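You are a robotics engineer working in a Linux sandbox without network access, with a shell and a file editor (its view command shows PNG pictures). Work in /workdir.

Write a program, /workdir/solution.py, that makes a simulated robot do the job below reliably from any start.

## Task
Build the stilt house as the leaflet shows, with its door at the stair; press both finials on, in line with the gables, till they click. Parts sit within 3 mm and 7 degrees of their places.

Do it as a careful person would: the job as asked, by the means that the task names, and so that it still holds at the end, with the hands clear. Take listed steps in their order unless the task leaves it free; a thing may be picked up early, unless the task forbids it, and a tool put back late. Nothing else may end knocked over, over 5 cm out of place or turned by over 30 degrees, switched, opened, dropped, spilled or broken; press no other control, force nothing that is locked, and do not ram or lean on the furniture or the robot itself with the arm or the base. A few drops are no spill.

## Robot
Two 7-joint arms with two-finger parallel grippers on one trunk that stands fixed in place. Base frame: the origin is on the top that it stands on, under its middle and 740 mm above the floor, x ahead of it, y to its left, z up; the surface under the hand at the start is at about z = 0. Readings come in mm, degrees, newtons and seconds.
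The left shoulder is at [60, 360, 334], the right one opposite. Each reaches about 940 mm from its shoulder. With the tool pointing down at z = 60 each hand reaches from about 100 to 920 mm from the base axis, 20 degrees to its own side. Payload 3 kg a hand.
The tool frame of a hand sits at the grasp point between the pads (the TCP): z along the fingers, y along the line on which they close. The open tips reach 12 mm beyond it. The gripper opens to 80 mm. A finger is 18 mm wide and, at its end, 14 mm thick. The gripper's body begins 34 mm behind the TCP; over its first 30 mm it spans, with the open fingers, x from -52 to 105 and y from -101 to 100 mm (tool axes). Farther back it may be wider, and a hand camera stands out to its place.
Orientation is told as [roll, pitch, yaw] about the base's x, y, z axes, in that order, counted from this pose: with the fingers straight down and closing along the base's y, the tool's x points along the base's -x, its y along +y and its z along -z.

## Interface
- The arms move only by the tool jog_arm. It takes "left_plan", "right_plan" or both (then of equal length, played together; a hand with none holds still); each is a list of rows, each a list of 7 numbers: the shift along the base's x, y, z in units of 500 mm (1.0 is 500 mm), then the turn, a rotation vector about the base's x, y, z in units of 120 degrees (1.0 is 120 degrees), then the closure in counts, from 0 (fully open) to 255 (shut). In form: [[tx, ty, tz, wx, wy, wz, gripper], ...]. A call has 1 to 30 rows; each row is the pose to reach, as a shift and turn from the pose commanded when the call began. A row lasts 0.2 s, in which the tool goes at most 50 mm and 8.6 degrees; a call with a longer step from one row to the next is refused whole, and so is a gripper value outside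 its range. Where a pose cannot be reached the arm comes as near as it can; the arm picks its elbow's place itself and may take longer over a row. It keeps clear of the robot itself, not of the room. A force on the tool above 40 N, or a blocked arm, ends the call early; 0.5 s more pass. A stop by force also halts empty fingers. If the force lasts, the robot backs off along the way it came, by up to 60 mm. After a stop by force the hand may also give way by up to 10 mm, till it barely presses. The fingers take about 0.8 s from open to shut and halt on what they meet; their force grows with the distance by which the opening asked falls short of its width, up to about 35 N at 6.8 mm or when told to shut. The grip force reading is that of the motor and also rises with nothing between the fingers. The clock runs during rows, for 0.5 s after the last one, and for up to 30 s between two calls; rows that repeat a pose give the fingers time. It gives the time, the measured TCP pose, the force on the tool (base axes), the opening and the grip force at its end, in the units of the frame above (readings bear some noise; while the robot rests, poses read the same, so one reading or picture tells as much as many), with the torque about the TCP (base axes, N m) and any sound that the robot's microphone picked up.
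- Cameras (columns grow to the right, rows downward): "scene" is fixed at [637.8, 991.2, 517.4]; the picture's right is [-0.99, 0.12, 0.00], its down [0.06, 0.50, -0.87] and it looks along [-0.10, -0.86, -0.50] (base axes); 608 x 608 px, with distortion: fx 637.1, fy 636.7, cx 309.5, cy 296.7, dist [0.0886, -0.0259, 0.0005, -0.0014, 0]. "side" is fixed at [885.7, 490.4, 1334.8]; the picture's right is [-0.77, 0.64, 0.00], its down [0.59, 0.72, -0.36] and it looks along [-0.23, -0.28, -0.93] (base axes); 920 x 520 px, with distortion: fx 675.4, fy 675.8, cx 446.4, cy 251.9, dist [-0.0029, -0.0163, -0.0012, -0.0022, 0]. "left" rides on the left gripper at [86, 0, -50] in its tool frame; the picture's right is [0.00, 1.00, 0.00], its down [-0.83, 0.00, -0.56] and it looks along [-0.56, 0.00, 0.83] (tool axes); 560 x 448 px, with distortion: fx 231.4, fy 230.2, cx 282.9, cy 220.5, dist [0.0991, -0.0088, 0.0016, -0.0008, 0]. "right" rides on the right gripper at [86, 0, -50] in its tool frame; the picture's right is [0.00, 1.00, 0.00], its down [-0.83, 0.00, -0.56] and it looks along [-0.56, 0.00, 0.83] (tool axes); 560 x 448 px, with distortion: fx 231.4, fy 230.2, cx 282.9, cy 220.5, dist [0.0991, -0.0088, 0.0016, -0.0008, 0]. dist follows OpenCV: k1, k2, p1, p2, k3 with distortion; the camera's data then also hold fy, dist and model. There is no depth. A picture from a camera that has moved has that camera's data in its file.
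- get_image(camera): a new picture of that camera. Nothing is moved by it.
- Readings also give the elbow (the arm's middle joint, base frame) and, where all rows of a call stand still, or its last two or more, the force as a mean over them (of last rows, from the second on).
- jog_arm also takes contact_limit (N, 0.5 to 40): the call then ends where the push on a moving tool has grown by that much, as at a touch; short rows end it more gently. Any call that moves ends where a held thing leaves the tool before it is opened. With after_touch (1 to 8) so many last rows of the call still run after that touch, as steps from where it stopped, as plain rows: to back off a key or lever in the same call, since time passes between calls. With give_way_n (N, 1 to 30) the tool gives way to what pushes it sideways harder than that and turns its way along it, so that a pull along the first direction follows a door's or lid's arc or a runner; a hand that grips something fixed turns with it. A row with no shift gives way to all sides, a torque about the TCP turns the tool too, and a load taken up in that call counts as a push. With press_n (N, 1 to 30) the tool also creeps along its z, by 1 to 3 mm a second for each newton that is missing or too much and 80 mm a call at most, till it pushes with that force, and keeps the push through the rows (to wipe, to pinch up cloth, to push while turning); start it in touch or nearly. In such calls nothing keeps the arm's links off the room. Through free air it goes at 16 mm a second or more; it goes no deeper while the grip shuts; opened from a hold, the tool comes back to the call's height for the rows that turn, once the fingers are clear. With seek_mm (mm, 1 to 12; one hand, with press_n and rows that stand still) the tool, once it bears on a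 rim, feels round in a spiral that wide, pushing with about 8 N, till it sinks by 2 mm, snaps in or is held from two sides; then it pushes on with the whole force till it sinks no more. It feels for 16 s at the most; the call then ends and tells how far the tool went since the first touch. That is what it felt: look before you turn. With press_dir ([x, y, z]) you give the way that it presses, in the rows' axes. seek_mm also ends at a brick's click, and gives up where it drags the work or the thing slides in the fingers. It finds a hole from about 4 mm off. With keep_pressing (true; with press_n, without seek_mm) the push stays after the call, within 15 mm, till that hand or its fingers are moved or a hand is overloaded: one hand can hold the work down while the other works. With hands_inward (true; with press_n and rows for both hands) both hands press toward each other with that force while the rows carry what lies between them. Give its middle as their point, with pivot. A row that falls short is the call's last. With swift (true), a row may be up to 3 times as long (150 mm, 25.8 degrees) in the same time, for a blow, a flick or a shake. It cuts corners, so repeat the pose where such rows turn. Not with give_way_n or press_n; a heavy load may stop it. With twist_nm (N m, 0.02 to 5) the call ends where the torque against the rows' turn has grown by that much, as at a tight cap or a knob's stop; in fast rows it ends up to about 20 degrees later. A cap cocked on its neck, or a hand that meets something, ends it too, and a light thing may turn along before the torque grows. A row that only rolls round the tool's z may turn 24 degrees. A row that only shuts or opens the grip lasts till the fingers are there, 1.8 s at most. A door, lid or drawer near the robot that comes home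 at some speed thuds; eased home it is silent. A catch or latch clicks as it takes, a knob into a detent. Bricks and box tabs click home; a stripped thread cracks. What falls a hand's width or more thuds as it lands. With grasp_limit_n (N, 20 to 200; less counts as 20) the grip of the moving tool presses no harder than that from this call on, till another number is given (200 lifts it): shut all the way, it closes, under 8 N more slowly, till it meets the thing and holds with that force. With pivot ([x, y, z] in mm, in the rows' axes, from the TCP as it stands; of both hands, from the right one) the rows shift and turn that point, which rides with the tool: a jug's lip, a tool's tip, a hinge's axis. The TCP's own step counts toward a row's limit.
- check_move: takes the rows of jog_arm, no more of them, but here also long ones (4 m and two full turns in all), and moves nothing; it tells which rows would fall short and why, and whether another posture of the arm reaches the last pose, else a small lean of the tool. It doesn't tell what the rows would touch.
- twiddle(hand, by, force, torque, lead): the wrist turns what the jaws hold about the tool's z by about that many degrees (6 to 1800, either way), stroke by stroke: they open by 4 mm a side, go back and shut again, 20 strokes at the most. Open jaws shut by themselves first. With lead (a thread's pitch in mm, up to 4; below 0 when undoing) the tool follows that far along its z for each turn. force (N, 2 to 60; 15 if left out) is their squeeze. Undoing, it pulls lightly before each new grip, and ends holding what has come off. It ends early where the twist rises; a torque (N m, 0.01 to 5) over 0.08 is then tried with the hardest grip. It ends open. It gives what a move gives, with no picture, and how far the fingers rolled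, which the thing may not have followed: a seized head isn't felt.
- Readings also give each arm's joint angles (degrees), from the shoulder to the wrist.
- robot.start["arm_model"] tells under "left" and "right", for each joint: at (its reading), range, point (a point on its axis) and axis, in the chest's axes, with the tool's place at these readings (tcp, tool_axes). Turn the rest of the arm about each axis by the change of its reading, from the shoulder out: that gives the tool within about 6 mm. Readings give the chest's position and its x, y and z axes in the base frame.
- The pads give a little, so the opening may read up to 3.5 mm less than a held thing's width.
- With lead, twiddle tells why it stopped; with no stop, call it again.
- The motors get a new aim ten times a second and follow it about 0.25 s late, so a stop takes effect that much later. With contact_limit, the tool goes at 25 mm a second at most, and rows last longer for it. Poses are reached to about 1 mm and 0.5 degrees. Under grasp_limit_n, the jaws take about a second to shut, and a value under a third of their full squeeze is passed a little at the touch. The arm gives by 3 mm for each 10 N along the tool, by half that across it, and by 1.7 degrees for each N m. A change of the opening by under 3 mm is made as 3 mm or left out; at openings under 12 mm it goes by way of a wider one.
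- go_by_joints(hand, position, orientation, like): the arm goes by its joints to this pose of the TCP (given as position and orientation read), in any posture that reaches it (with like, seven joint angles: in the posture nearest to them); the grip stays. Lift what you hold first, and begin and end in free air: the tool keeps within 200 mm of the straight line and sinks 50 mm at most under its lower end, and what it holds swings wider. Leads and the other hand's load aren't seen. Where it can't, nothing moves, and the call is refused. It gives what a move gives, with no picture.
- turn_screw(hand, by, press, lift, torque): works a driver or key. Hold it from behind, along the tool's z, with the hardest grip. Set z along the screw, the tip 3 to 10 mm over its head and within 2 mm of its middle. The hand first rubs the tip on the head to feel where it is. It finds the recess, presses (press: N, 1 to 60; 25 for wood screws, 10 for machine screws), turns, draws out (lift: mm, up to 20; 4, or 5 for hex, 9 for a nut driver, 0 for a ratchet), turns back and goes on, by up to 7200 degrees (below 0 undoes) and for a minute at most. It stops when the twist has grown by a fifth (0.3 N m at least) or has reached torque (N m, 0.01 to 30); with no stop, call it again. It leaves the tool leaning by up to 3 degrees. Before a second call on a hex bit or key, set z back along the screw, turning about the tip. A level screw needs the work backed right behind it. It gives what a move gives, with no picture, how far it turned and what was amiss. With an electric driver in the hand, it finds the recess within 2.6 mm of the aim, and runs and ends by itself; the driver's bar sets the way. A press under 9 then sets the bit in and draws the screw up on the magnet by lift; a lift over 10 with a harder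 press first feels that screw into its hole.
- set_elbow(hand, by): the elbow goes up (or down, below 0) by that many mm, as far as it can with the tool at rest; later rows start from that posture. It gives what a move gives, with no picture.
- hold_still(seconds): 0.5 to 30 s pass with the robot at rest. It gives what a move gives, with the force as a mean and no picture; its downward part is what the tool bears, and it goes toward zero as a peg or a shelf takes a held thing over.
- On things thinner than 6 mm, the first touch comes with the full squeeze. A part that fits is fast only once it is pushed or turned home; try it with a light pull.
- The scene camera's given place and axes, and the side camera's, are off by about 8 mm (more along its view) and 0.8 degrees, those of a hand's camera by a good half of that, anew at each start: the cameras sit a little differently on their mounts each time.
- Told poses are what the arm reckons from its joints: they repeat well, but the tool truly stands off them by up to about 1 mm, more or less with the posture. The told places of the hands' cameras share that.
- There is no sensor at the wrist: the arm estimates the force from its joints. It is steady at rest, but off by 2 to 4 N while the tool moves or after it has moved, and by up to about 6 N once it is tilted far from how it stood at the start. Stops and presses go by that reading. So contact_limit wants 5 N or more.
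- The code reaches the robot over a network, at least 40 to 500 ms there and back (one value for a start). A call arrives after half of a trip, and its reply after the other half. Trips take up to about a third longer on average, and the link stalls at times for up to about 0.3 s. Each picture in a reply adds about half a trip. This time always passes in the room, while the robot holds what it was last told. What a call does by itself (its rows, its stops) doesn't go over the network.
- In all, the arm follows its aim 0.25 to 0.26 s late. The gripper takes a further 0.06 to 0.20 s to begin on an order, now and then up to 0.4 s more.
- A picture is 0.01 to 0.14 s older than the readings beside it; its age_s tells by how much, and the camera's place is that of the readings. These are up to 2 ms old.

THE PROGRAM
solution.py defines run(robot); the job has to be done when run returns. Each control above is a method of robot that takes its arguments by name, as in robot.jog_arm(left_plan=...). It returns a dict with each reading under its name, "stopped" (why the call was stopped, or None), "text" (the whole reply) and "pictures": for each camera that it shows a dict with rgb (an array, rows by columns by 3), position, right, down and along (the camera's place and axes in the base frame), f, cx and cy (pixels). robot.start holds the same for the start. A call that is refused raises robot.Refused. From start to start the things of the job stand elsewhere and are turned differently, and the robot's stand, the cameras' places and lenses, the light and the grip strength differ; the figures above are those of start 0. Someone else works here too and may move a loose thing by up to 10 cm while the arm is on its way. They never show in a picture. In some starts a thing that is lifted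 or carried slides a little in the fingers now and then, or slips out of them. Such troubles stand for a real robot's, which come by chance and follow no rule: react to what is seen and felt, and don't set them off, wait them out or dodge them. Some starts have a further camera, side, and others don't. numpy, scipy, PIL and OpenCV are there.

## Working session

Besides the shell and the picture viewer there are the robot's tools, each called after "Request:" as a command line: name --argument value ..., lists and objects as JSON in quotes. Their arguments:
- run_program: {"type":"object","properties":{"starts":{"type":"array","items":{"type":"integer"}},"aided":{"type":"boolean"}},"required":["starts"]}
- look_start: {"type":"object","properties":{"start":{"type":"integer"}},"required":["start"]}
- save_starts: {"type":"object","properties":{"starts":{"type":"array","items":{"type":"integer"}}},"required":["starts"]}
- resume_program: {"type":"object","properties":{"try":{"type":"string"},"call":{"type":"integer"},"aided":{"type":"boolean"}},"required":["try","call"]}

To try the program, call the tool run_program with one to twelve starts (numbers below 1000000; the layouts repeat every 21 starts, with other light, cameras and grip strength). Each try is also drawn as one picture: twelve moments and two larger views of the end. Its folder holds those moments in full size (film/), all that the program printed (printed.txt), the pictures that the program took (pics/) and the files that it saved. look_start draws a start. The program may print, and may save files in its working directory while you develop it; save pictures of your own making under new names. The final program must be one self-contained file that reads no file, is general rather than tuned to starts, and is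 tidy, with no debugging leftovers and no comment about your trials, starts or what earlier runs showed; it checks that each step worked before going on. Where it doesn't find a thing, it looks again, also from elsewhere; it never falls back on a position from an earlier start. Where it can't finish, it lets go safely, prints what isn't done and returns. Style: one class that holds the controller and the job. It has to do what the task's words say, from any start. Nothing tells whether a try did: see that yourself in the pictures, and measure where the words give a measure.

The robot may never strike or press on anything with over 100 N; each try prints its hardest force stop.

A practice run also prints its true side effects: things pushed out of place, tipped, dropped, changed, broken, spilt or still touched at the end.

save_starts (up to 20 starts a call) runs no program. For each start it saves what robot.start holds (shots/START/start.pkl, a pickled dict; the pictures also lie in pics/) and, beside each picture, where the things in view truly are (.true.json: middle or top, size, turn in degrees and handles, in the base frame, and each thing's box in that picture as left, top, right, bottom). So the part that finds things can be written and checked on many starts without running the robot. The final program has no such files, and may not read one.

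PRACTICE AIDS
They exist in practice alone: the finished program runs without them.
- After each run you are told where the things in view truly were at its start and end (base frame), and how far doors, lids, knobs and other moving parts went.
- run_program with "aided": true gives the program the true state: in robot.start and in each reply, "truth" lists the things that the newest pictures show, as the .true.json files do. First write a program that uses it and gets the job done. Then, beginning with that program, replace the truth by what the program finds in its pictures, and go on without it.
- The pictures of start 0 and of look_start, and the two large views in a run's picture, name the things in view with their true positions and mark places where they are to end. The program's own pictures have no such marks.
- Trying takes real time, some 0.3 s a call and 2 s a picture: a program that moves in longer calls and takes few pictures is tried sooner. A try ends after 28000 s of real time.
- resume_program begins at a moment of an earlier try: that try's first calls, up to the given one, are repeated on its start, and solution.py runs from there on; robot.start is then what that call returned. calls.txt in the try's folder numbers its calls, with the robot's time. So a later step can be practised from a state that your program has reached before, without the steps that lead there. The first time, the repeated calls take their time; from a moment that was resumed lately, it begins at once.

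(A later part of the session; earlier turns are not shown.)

Request:
run_program --starts '[1,3,8,10,13,16,17,18]'

```text
start 1: the program ran to its end; ended at 472 s after 251 calls; force stops 0; side effects: none; picture: runs/018_start1/film.png
truly, at the start (base frame, mm): garden board middle [519.0, 75.0, 9.0], turned -91.0 degrees; stilt middle [592.0, -245.0, 42.0], turned 90.0 degrees; stilt middle [544.0, -245.0, 42.0], turned 90.0 degrees; stilt middle [496.0, -245.0, 42.0], turned 90.0 degrees; stilt middle [448.0, -245.0, 42.0], turned 90.0 degrees; house floor middle [644.0, 275.0, 18.0], turned -1.0 degrees; window wall middle [558.0, -110.0, 37.0], turned 90.0 degrees; door wall middle [613.0, -110.0, 37.0], turned 90.0 degrees; gable middle [503.0, -110.0, 58.0], turned 90.0 degrees; gable middle [448.0, -110.0, 58.0], turned 90.0 degrees; tiled stair middle [446.0, 569.0, 29.0], turned 52.0 degrees; model jar middle [324.0, 386.0, 17.0], turned -50.0 degrees; house roof middle [464.0, 355.0, 45.0], turned 79.0 degrees; crossed finial middle [638.0, 508.0, 8.0], turned 103.0 degrees; crossed finial middle [324.0, 461.0, 8.0], turned -37.0 degrees
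truly, at the end (base frame, mm): 
END clock 472 cpu 68 real 495 calls 251
MISHAPS [] OPEN ['stilt', 'stilt', 'stilt', 'stilt', 'floor', 'window wall', 'door wall', 'gable', 'gable', 'jar', 'stair', 'roof', 'finial', 'finial']

start 3: the program ran to its end; ended at 484 s after 231 calls; force stops 0; side effects: none; picture: runs/018_start3/film.png
truly, at the start (base frame, mm): garden board middle [603.0, 128.0, 9.0], turned 84.0 degrees; stilt middle [592.0, -195.0, 42.0], turned 90.0 degrees; stilt middle [544.0, -195.0, 42.0], turned 90.0 degrees; stilt middle [496.0, -195.0, 42.0], turned 90.0 degrees; stilt middle [448.0, -195.0, 42.0], turned 90.0 degrees; house floor middle [551.0, 334.0, 18.0], turned -14.0 degrees; window wall middle [558.0, -60.0, 37.0], turned 90.0 degrees; door wall middle [613.0, -60.0, 37.0], turned 90.0 degrees; gable middle [503.0, -60.0, 58.0], turned 90.0 degrees; gable middle [448.0, -60.0, 58.0], turned 90.0 degrees; tiled stair middle [382.0, 311.0, 29.0], turned 20.0 degrees; model jar middle [481.0, 495.0, 17.0], turned -77.0 degrees; house roof middle [630.0, 564.0, 45.0], turned -63.0 degrees; crossed finial middle [366.0, 497.0, 8.0], turned -11.0 degrees; crossed finial middle [382.0, 195.0, 8.0], turned -4.0 degrees
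truly, at the end (base frame, mm): garden board middle [603.0, 128.0, 9.0], turned 84.0 degrees; stilt middle [592.0, -195.0, 42.0], turned 90.0 degrees; stilt middle [544.0, -195.0, 42.0], turned 90.0 degrees; stilt middle [496.0, -195.0, 42.0], turned 90.0 degrees; stilt middle [448.0, -195.0, 42.0], turned 90.0 degrees; house floor middle [549.0, 336.0, 18.0], turned -13.0 degrees; window wall middle [576.0, 129.0, 21.0], turned 84.0 degrees; door wall middle [616.0, 116.0, 47.0], turned 85.0 degrees; gable middle [571.0, 50.0, 22.0], turned 162.0 degrees; gable middle [448.0, -60.0, 58.0], turned 90.0 degrees; tiled stair middle [382.0, 311.0, 29.0], turned 20.0 degrees; model jar middle [554.0, 458.0, 14.0], turned -130.0 degrees; house roof middle [653.0, 501.0, 45.0], turned -60.0 degrees; crossed finial middle [366.0, 497.0, 8.0], turned -11.0 degrees; crossed finial middle [382.0, 195.0, 8.0], turned -4.0 degrees
Trying: no plan for stair
END clock 483 cpu 58 real 478 calls 231
MISHAPS [] OPEN ['stilt', 'stilt', 'stilt', 'stilt', 'floor', 'window wall', 'door wall', 'gable', 'gable', 'jar', 'stair', 'roof', 'finial', 'finial']

start 8: the program ran to its end; ended at 530 s after 267 calls; force stops 0; side effects: none; picture: runs/018_start8/film.png
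truly, at the start (base frame, mm): garden board middle [581.0, 100.0, 9.0], turned -127.0 degrees; stilt middle [592.0, -245.0, 42.0], turned 90.0 degrees; stilt middle [544.0, -245.0, 42.0], turned 90.0 degrees; stilt middle [496.0, -245.0, 42.0], turned 90.0 degrees; stilt middle [448.0, -245.0, 42.0], turned 90.0 degrees; house floor middle [317.0, 461.0, 18.0], turned 9.0 degrees; window wall middle [558.0, -110.0, 37.0], turned 90.0 degrees; door wall middle [613.0, -110.0, 37.0], turned 90.0 degrees; gable middle [503.0, -110.0, 58.0], turned 90.0 degrees; gable middle [448.0, -110.0, 58.0], turned 90.0 degrees; tiled stair middle [514.0, 536.0, 29.0], turned -136.0 degrees; model jar middle [377.0, 144.0, 17.0], turned -135.0 degrees; house roof middle [445.0, 323.0, 45.0], turned -176.0 degrees; crossed finial middle [657.0, 489.0, 8.0], turned 13.0 degrees; crossed finial middle [279.0, 351.0, 8.0], turned 109.0 degrees; leaflet middle [200.0, 84.0, 133.0], turned 91.0 degrees
truly, at the end (base frame, mm): garden board middle [581.0, 100.0, 9.0], turned -127.0 degrees; stilt middle [708.0, 0.0, 6.0], turned -159.0 degrees; stilt middle [592.0, -188.0, 6.0], turned -160.0 degrees; stilt middle [496.0, -245.0, 42.0], turned 90.0 degrees; stilt middle [448.0, -245.0, 42.0], turned 90.0 degrees; house floor middle [316.0, 461.0, 18.0], turned 9.0 degrees; window wall middle [554.0, -110.0, 37.0], turned 90.0 degrees; door wall middle [588.0, -44.0, 20.0], turned 94.0 degrees; gable middle [522.0, -26.0, 11.0], turned 90.0 degrees; gable middle [448.0, -110.0, 58.0], turned 90.0 degrees; tiled stair middle [519.0, 522.0, 29.0], turned -138.0 degrees; model jar middle [437.0, 120.0, 14.0], turned -129.0 degrees; house roof middle [565.0, 190.0, 54.0], turned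 -145.0 degrees; crossed finial middle [657.0, 489.0, 8.0], turned 13.0 degrees; crossed finial middle [279.0, 351.0, 8.0], turned 109.0 degrees
END clock 530 cpu 72 real 527 calls 267
MISHAPS [] OPEN ['stilt', 'stilt', 'stilt', 'stilt', 'floor', 'window wall', 'door wall', 'gable', 'gable', 'jar', 'stair', 'roof', 'finial', 'finial']

start 10: the program ran to its end; ended at 389 s after 221 calls; force stops 0; side effects: none; picture: runs/018_start10/film.png
truly, at the start (base frame, mm): garden board middle [504.0, 81.0, 9.0], turned -6.0 degrees; stilt middle [542.0, -245.0, 42.0], turned 90.0 degrees; stilt middle [494.0, -245.0, 42.0], turned 90.0 degrees; stilt middle [446.0, -245.0, 42.0], turned 90.0 degrees; stilt middle [398.0, -245.0, 42.0], turned 90.0 degrees; house floor middle [618.0, 364.0, 18.0], turned -66.0 degrees; window wall middle [508.0, -110.0, 37.0], turned 90.0 degrees; door wall middle [563.0, -110.0, 37.0], turned 90.0 degrees; gable middle [453.0, -110.0, 58.0], turned 90.0 degrees; gable middle [398.0, -110.0, 58.0], turned 90.0 degrees; tiled stair middle [514.0, 526.0, 29.0], turned -100.0 degrees; model jar middle [304.0, 561.0, 17.0], turned 26.0 degrees; house roof middle [436.0, 314.0, 45.0], turned 90.0 degrees; crossed finial middle [250.0, 318.0, 8.0], turned 12.0 degrees; crossed finial middle [339.0, 406.0, 8.0], turned 176.0 degrees
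truly, at the end (base frame, mm): garden board middle [504.0, 81.0, 9.0], turned -6.0 degrees; stilt middle [521.0, -245.0, 41.0], turned 90.0 degrees; stilt middle [491.0, -245.0, 42.0], turned 90.0 degrees; stilt middle [446.0, -245.0, 42.0], turned 90.0 degrees; stilt middle [398.0, -245.0, 42.0], turned 90.0 degrees; house floor middle [616.0, 363.0, 18.0], turned -66.0 degrees; window wall middle [528.0, -99.0, 19.0], turned 91.0 degrees; door wall middle [566.0, -110.0, 37.0], turned 90.0 degrees; gable middle [462.0, -2.0, 68.0], turned 87.0 degrees; gable middle [398.0, -110.0, 58.0], turned 90.0 degrees; tiled stair middle [514.0, 526.0, 29.0], turned -100.0 degrees; model jar middle [320.0, 569.0, 14.0], turned 42.0 degrees; house roof middle [494.0, 188.0, 54.0], turned 157.0 degrees; crossed finial middle [250.0, 318.0, 8.0], turned 12.0 degrees; crossed finial middle [339.0, 406.0, 8.0], turned 176.0 degrees
Trying: no plan for stair
END clock 389 cpu 59 real 416 calls 221
MISHAPS [] OPEN ['stilt', 'stilt', 'stilt', 'stilt', 'floor', 'window wall', 'door wall', 'gable', 'gable', 'jar', 'stair', 'roof', 'finial', 'finial']

start 13: the program ran to its end; ended at 588 s after 298 calls; force stops 0; side effects: none; picture: runs/018_start13/film.png
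truly, at the start (base frame, mm): garden board middle [511.0, 95.0, 9.0], turned 88.0 degrees; stilt middle [592.0, -245.0, 42.0], turned 90.0 degrees; stilt middle [544.0, -245.0, 42.0], turned 90.0 degrees; stilt middle [496.0, -245.0, 42.0], turned 90.0 degrees; stilt middle [448.0, -245.0, 42.0], turned 90.0 degrees; house floor middle [664.0, 320.0, 18.0], turned 142.0 degrees; window wall middle [558.0, -110.0, 37.0], turned 90.0 degrees; door wall middle [613.0, -110.0, 37.0], turned 90.0 degrees; gable middle [503.0, -110.0, 58.0], turned 90.0 degrees; gable middle [448.0, -110.0, 58.0], turned 90.0 degrees; tiled stair middle [691.0, 532.0, 29.0], turned 42.0 degrees; model jar middle [392.0, 469.0, 17.0], turned 106.0 degrees; house roof middle [472.0, 334.0, 45.0], turned -133.0 degrees; crossed finial middle [249.0, 334.0, 8.0], turned 151.0 degrees; crossed finial middle [447.0, 477.0, 8.0], turned 53.0 degrees; leaflet middle [237.0, 69.0, 133.0], turned 91.0 degrees
truly, at the end (base frame, mm): garden board middle [511.0, 95.0, 9.0], turned 88.0 degrees; stilt middle [575.0, -126.0, 22.0], turned 33.0 degrees; stilt middle [544.0, -245.0, 42.0], turned 90.0 degrees; stilt middle [496.0, -245.0, 42.0], turned 90.0 degrees; stilt middle [448.0, -245.0, 42.0], turned 90.0 degrees; house floor middle [641.0, 263.0, 18.0], turned 134.0 degrees; window wall middle [470.0, 3.0, 21.0], turned 95.0 degrees; door wall middle [464.0, 85.0, 24.0], turned 129.0 degrees; gable middle [503.0, -109.0, 59.0], turned 90.0 degrees; gable middle [448.0, -110.0, 58.0], turned 90.0 degrees; tiled stair middle [709.0, 502.0, 29.0], turned 40.0 degrees; model jar middle [262.0, 587.0, 14.0], turned 67.0 degrees; house roof middle [490.0, 221.0, 54.0], turned 131.0 degrees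; crossed finial middle [249.0, 334.0, 8.0], turned 151.0 degrees; crossed finial middle [447.0, 477.0, 8.0], turned 53.0 degrees; leaflet middle [237.0, 69.0, 133.0], turned 91.0 degrees
END clock 588 cpu 80 real 589 calls 298
MISHAPS [] OPEN ['stilt', 'stilt', 'stilt', 'stilt', 'floor', 'window wall', 'door wall', 'gable', 'gable', 'jar', 'stair', 'roof', 'finial', 'finial']

start 16: the program ran to its end; ended at 630 s after 314 calls; force stops 0; side effects: hut jar on the floor; picture: runs/018_start16/film.png
truly, at the start (base frame, mm): garden board middle [523.0, 101.0, 9.0], turned -170.0 degrees; stilt middle [592.0, -245.0, 42.0], turned 90.0 degrees; stilt middle [544.0, -245.0, 42.0], turned 90.0 degrees; stilt middle [496.0, -245.0, 42.0], turned 90.0 degrees; stilt middle [448.0, -245.0, 42.0], turned 90.0 degrees; house floor middle [646.0, 444.0, 18.0], turned 126.0 degrees; window wall middle [558.0, -110.0, 37.0], turned 90.0 degrees; door wall middle [613.0, -110.0, 37.0], turned 90.0 degrees; gable middle [503.0, -110.0, 58.0], turned 90.0 degrees; gable middle [448.0, -110.0, 58.0], turned 90.0 degrees; tiled stair middle [518.0, 477.0, 29.0], turned -134.0 degrees; model jar middle [452.0, 537.0, 17.0], turned -107.0 degrees; house roof middle [461.0, 349.0, 45.0], turned 89.0 degrees; crossed finial middle [305.0, 371.0, 8.0], turned -137.0 degrees; crossed finial middle [632.0, 265.0, 8.0], turned 71.0 degrees; leaflet middle [274.0, 113.0, 133.0], turned 89.0 degrees
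truly, at the end (base frame, mm): garden board middle [523.0, 101.0, 9.0], turned -170.0 degrees; stilt middle [578.0, -245.0, 47.0], turned 90.0 degrees; stilt middle [538.0, -338.0, 6.0], turned -78.0 degrees; stilt middle [496.0, -245.0, 42.0], turned 90.0 degrees; stilt middle [448.0, -245.0, 42.0], turned 90.0 degrees; house floor middle [647.0, 341.0, 18.0], turned 124.0 degrees; window wall middle [537.0, 54.0, 21.0], turned 175.0 degrees; door wall middle [528.0, 78.0, 26.0], turned -158.0 degrees; gable middle [586.0, -6.0, 19.0], turned -175.0 degrees; gable middle [448.0, -110.0, 58.0], turned 90.0 degrees; tiled stair middle [483.0, 506.0, 29.0], turned -141.0 degrees; model jar middle [1300.0, 788.0, -726.0], turned 131.0 degrees; house roof middle [515.0, 181.0, 54.0], turned 13.0 degrees; crossed finial middle [305.0, 371.0, 8.0], turned -137.0 degrees; crossed finial middle [624.0, 251.0, 8.0], turned 45.0 degrees
FAIL the jar is not found again
END clock 629 cpu 87 real 645 calls 314
MISHAPS [] OPEN ['stilt', 'stilt', 'stilt', 'stilt', 'floor', 'window wall', 'door wall', 'gable', 'gable', 'jar', 'stair', 'roof', 'finial', 'finial']

start 17: the program ran to its end; ended at 622 s after 337 calls; force stops 0; side effects: hut gable0 on the floor; hut jar on the floor; picture: runs/018_start17/film.png
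truly, at the start (base frame, mm): garden board middle [620.0, 81.0, 9.0], turned 165.0 degrees; stilt middle [592.0, -245.0, 42.0], turned 90.0 degrees; stilt middle [544.0, -245.0, 42.0], turned 90.0 degrees; stilt middle [496.0, -245.0, 42.0], turned 90.0 degrees; stilt middle [448.0, -245.0, 42.0], turned 90.0 degrees; house floor middle [616.0, 313.0, 18.0], turned -168.0 degrees; window wall middle [558.0, -110.0, 37.0], turned 90.0 degrees; door wall middle [613.0, -110.0, 37.0], turned 90.0 degrees; gable middle [503.0, -110.0, 58.0], turned 90.0 degrees; gable middle [448.0, -110.0, 58.0], turned 90.0 degrees; tiled stair middle [420.0, 472.0, 29.0], turned -97.0 degrees; model jar middle [527.0, 510.0, 17.0], turned 175.0 degrees; house roof middle [433.0, 312.0, 45.0], turned -61.0 degrees; crossed finial middle [588.0, 428.0, 8.0], turned 48.0 degrees; crossed finial middle [429.0, 118.0, 8.0], turned -87.0 degrees
truly, at the end (base frame, mm): garden board middle [620.0, 81.0, 9.0], turned 165.0 degrees; stilt middle [670.0, -188.0, 6.0], turned 91.0 degrees; stilt middle [586.0, -122.0, 22.0], turned -74.0 degrees; stilt middle [496.0, -245.0, 42.0], turned 90.0 degrees; stilt middle [448.0, -245.0, 42.0], turned 90.0 degrees; house floor middle [617.0, 313.0, 18.0], turned -166.0 degrees; window wall middle [631.0, 53.0, 20.0], turned 163.0 degrees; door wall middle [632.0, 102.0, 24.0], turned -3.0 degrees; gable middle [1393.0, 179.0, -737.0], turned 66.0 degrees; gable middle [448.0, -110.0, 58.0], turned 90.0 degrees; tiled stair middle [413.0, 475.0, 29.0], turned 107.0 degrees; model jar middle [-306.0, 2566.0, -726.0], turned -59.0 degrees; house roof middle [577.0, 161.0, 61.0], turned -25.0 degrees; crossed finial middle [588.0, 428.0, 8.0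], turned 48.0 degrees; crossed finial middle [429.0, 118.0, 8.0], turned -87.0 degrees
FAIL the gable is not found again
FAIL the jar is not found again
END clock 622 cpu 93 real 645 calls 337
MISHAPS [] OPEN ['stilt', 'stilt', 'stilt', 'stilt', 'floor', 'window wall', 'door wall', 'gable', 'gable', 'jar', 'stair', 'roof', 'finial', 'finial']

start 18: the program ran to its end; ended at 415 s after 233 calls; force stops 0; side effects: none; picture: runs/018_start18/film.png
truly, at the start (base frame, mm): garden board middle [486.0, 65.0, 9.0], turned 3.0 degrees; stilt middle [592.0, -245.0, 42.0], turned 90.0 degrees; stilt middle [544.0, -245.0, 42.0], turned 90.0 degrees; stilt middle [496.0, -245.0, 42.0], turned 90.0 degrees; stilt middle [448.0, -245.0, 42.0], turned 90.0 degrees; house floor middle [541.0, 288.0, 18.0], turned -34.0 degrees; window wall middle [558.0, -110.0, 37.0], turned 90.0 degrees; door wall middle [613.0, -110.0, 37.0], turned 90.0 degrees; gable middle [503.0, -110.0, 58.0], turned 90.0 degrees; gable middle [448.0, -110.0, 58.0], turned 90.0 degrees; tiled stair middle [482.0, 536.0, 29.0], turned -102.0 degrees; model jar middle [407.0, 294.0, 17.0], turned 41.0 degrees; house roof middle [624.0, 500.0, 45.0], turned -65.0 degrees; crossed finial middle [337.0, 382.0, 8.0], turned -103.0 degrees; crossed finial middle [260.0, 453.0, 8.0], turned -148.0 degrees; leaflet middle [265.0, 39.0, 133.0], turned 91.0 degrees
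truly, at the end (base frame, mm): garden board middle [486.0, 65.0, 9.0], turned 3.0 degrees; stilt middle [595.0, -286.0, 15.0], turned -90.0 degrees; stilt middle [544.0, -245.0, 42.0], turned 90.0 degrees; stilt middle [496.0, -245.0, 42.0], turned 90.0 degrees; stilt middle [448.0, -245.0, 42.0], turned 90.0 degrees; house floor middle [540.0, 283.0, 18.0], turned -34.0 degrees; window wall middle [557.0, -111.0, 37.0], turned 90.0 degrees; door wall middle [614.0, 91.0, 3.0], turned -84.0 degrees; gable middle [406.0, -27.0, 21.0], turned 114.0 degrees; gable middle [448.0, -110.0, 59.0], turned 90.0 degrees; tiled stair middle [590.0, 327.0, 16.0], turned -63.0 degrees; model jar middle [479.0, 250.0, 17.0], turned 85.0 degrees; house roof middle [599.0, 334.0, 49.0], turned -42.0 degrees; crossed finial middle [337.0, 382.0, 8.0], turned -103.0 degrees; crossed finial middle [260.0, 453.0, 8.0], turned -148.0 degrees
Trying: no plan for floor
END clock 414 cpu 63 real 449 calls 233
MISHAPS [] OPEN ['stilt', 'stilt', 'stilt', 'stilt', 'floor', 'window wall', 'door wall', 'gable', 'gable', 'jar', 'stair', 'roof', 'finial', 'finial']
```

```bash
cd /workdir; for s in 1 3 8 10 13 16 17 18; do echo "-- $s"; grep -h 'FELL' runs/018_start$s/log.txt | cut -c6- | paste -sd';' ; done; grep -h -c 'MISS' runs/018*/log.txt | paste -sd' '; grep -h 'best place' runs/018*/log.txt | awk '{print $4,$5,$6}' | sed 's/ wall//' | awk '{print $1,$2}' | sort | awk '{a[$1]=a[$1]" "substr($2,2)} END{for(k in a) print k,a[k]}'
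```

```text
-- 1
window wall 58 [574.8 -47.5  46. ] [-0.03, 0.0, 1.0] 16;stilt 82 [ 605.7 -235.    22.8] [-1.0, 0.02, -0.01] 17;gable 104 [594.9  80.3  20.1] [-0.01, 1.0, 0.0] 17;stilt 127 [ 529.8 -194.3    5.3] [1.0, -0.01, 0.0] -1;door wall 152 [484.6  80.1  20.1] [-0.0, -1.0, -0.01] 17;jar 176 [326.6 422.5  15.9] [0.01, -0.01, -1.0] -1;stair 197 [450.7 572.7  27.8] [-0.0, -0.0, 1.0] -1;roof 219 [539.5 202.4  58.5] [-0.04, 0.11, 0.99] 5;floor 251 [653.6 286.8  17.7] [-0.0, 0.0, 1.0] -1
-- 3
window wall 61 [575.8 128.1  20.1] [-0.0, 1.0, 0.01] 17;stilt 91 [ 591.  -194.9   41.1] [-0.0, -0.0, 1.0] 6;gable 112 [570.8  49.8  22.3] [0.02, 0.99, 0.13] 13;stilt 140 [ 543.7 -194.6   41.1] [-0.01, -0.0, 1.0] 6;door wall 164 [615.4 115.4  48. ] [0.04, 0.0, 1.0] 17;jar 186 [554.3 457.7  13.3] [-0.94, 0.22, 0.26] -1;roof 209 [652.7 500.2  44.7] [-0.0, -0.0, 1.0] 0;floor 231 [548.8 335.6  17.6] [-0.0, 0.0, 1.0] -1
-- 8
window wall 58 [ 558.3 -108.6   36.6] [-0.0, -0.0, 1.0] 8;stilt 80 [698.5  -2.    4.8] [1.0, 0.03, 0.01] -2;gable 119 [522.8 -25.3  10.6] [-0.22, 0.98, 0.01] -1;stilt 154 [ 593.  -186.5    4.9] [0.02, -1.0, 0.01] -2;door wall 178 [588.7 -42.4  19.7] [0.03, -1.0, -0.01] 15;jar 200 [437.3 120.5  13.6] [-0.38, 0.89, 0.26] -1;stair 225 [519.7 522.2  28.4] [0.0, -0.0, 1.0] 0;roof 246 [565.3 190.4  53.8] [0.0, 0.16, 0.99] 0;floor 267 [316.4 461.7  17.4] [-0.0, -0.0, 1.0] -1
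-- 10
window wall 58 [529.2 -99.5  18.3] [-0.0, 1.0, 0.0] 16;stilt 80 [ 529.  -245.    33.5] [0.01, 0.71, -0.71] 7;gable 107 [462.2  -1.9  68.8] [-0.0, 0.0, 1.0] 18;stilt 128 [ 491.9 -245.3   41.8] [-0.1, 0.0, 0.99] 6;door wall 149 [ 567.  -110.1   35.3] [-0.01, -0.11, 0.99] 6;jar 178 [320.8 568.7  13.4] [-0.51, 0.82, 0.26] -1;roof 200 [494.5 187.5  53.7] [0.0, 0.16, 0.99] 0;floor 221 [616.4 362.8  17.8] [0.0, 0.0, 1.0] 0
-- 13
window wall 56 [471.    7.   20.1] [0.0, 1.0, -0.0] 18;stilt 80 [ 570.7 -116.4   22.2] [0.01, -1.0, 0.0] 16;gable 102 [ 504.3 -109.    58.7] [0.0, 0.0, 1.0] 8;stilt 123 [ 544.9 -244.4   41.8] [0.01, -0.0, 1.0] 6;door wall 146 [489.2  96.2  23.4] [-0.05, -1.0, 0.02] 18;jar 183 [264.  583.4  12.9] [0.96, 0.23, -0.17] -2;stair 206 [709.1 503.1  27.6] [-0.0, -0.0, 1.0] -1;roof 240 [514.7 233.9  53.3] [-0.0, 0.16, 0.99] -1;floor 298 [641.2 263.3  17.4] [-0.0, -0.0, 1.0] -1
-- 16
window wall 62 [532.5  19.4  47. ] [0.0, -0.0, 1.0] 18;stilt 84 [ 576.3 -244.5   46.6] [0.02, 0.44, 0.9] 12;gable 124 [584.7  -5.8  18.9] [0.02, 0.98, 0.21] 5;stilt 151 [ 536.2 -337.8    5.7] [-1.0, 0.0, 0.0] 0;door wall 175 [519.2 109.8  39.1] [-0.01, 0.07, 1.0] 9;jar 203 [702.2 373.9  12.6] [-0.65, 0.73, 0.21] -2;stair 229 [482.2 505.7  28.1] [0.0, -0.0, 1.0] -1;roof 264 [514.8 180.   53.4] [0.0, 0.16, 0.99] -1;floor 314 [646.  340.2  17.4] [-0.0, 0.0, 1.0] -1
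-- 17
window wall 64 [621.7  22.6  47.1] [0.0, 0.01, 1.0] 18;stilt 88 [ 672.3 -186.9    6. ] [1.0, -0.02, -0.01] 0;gable 136 [672.2  44.5  50.5] [-0.0, 0.0, 1.0] 0;stilt 177 [ 587.4 -120.7   21.8] [-0.01, -1.0, -0.07] 14;door wall 205 [628.3  96.   24.7] [0.02, 1.0, -0.08] 19;jar 227 [465.  467.   14.6] [-0.76, 0.65, 0.02] 0;stair 283 [413.3 476.3  28.6] [0.0, -0.0, 1.0] 0;roof 316 [577.6 161.4  61.5] [-0.1, 0.17, 0.98] 0;floor 337 [617.4 313.7  18.2] [0.0, -0.0, 1.0] 0
-- 18
window wall 60 [ 557.4 -112.4   37.4] [-0.0, -0.0, 1.0] 8;stilt 83 [ 594.9 -287.8   14.6] [-0.07, -0.93, -0.35] 0;gable 105 [406.2 -28.9  21. ] [-0.01, 1.0, -0.0] 18;stilt 129 [ 544.2 -246.9   42. ] [0.0, -0.0, 1.0] 7;door wall 153 [614.2  89.2   2.4] [0.0, 1.0, 0.02] -1;jar 175 [479.2 249.8  18.2] [-0.0, 0.0, -1.0] 2;stair 211 [578.5 339.1  17.2] [-1.0, -0.0, -0.0] 1;roof 233 [598.9 333.4  49.5] [-0.0, -0.07, 1.0] 0
10 8 13 13 12 9 8 10
jar  0.00 0.02 0.03 0.13 0.15 0.21 0.22 0.28 0.30 0.31 0.33 0.38 0.41 0.43 0.45 0.54 0.54 0.56 0.57 0.59 0.59 0.59 0.60 0.60 0.61 0.62 0.63 0.65
window  0.58 0.58 0.60 0.62 0.63 0.64 0.65 0.66 0.69 0.71 0.75 0.79 0.82 0.85 0.87 0.89 0.89 0.90 0.90 0.90 0.91 0.91 0.92 0.93
gable  0.02 0.27 0.28 0.30 0.33 0.65 0.73 0.73 0.75 0.75 0.76 0.76 0.77 0.80 0.80 0.82 0.83 0.83 0.84
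stilt  0.27 0.32 0.55 0.60 0.61 0.61 0.64 0.65 0.66 0.66 0.66 0.67 0.67 0.68 0.68 0.68 0.70 0.70 0.70 0.71 0.71 0.72 0.73 0.73 0.74 0.75 0.76 0.77 0.78 0.78 0.79 0.81 0.82 0.83
stair  0.50 0.58 0.59 0.62 0.67 0.70 0.71 0.72 0.77 0.77 0.80 0.80
roof  0.75 0.76 0.76 0.76 0.77 0.77 0.78 0.78 0.79 0.83 0.83 0.84 0.85 0.86 0.88 0.89 0.90 0.90 0.92 0.92
floor  0.78 0.80 0.81 0.82 0.82 0.83 0.83 0.86 0.87 0.87 0.87 0.88 0.89 0.89 0.90 0.92
door  0.38 0.44 0.45 0.54 0.58 0.60 0.66 0.80 0.80 0.82 0.82 0.82 0.82 0.82 0.84 0.84 0.84 0.85 0.86 0.86 0.87 0.88 0.88 0.88
```

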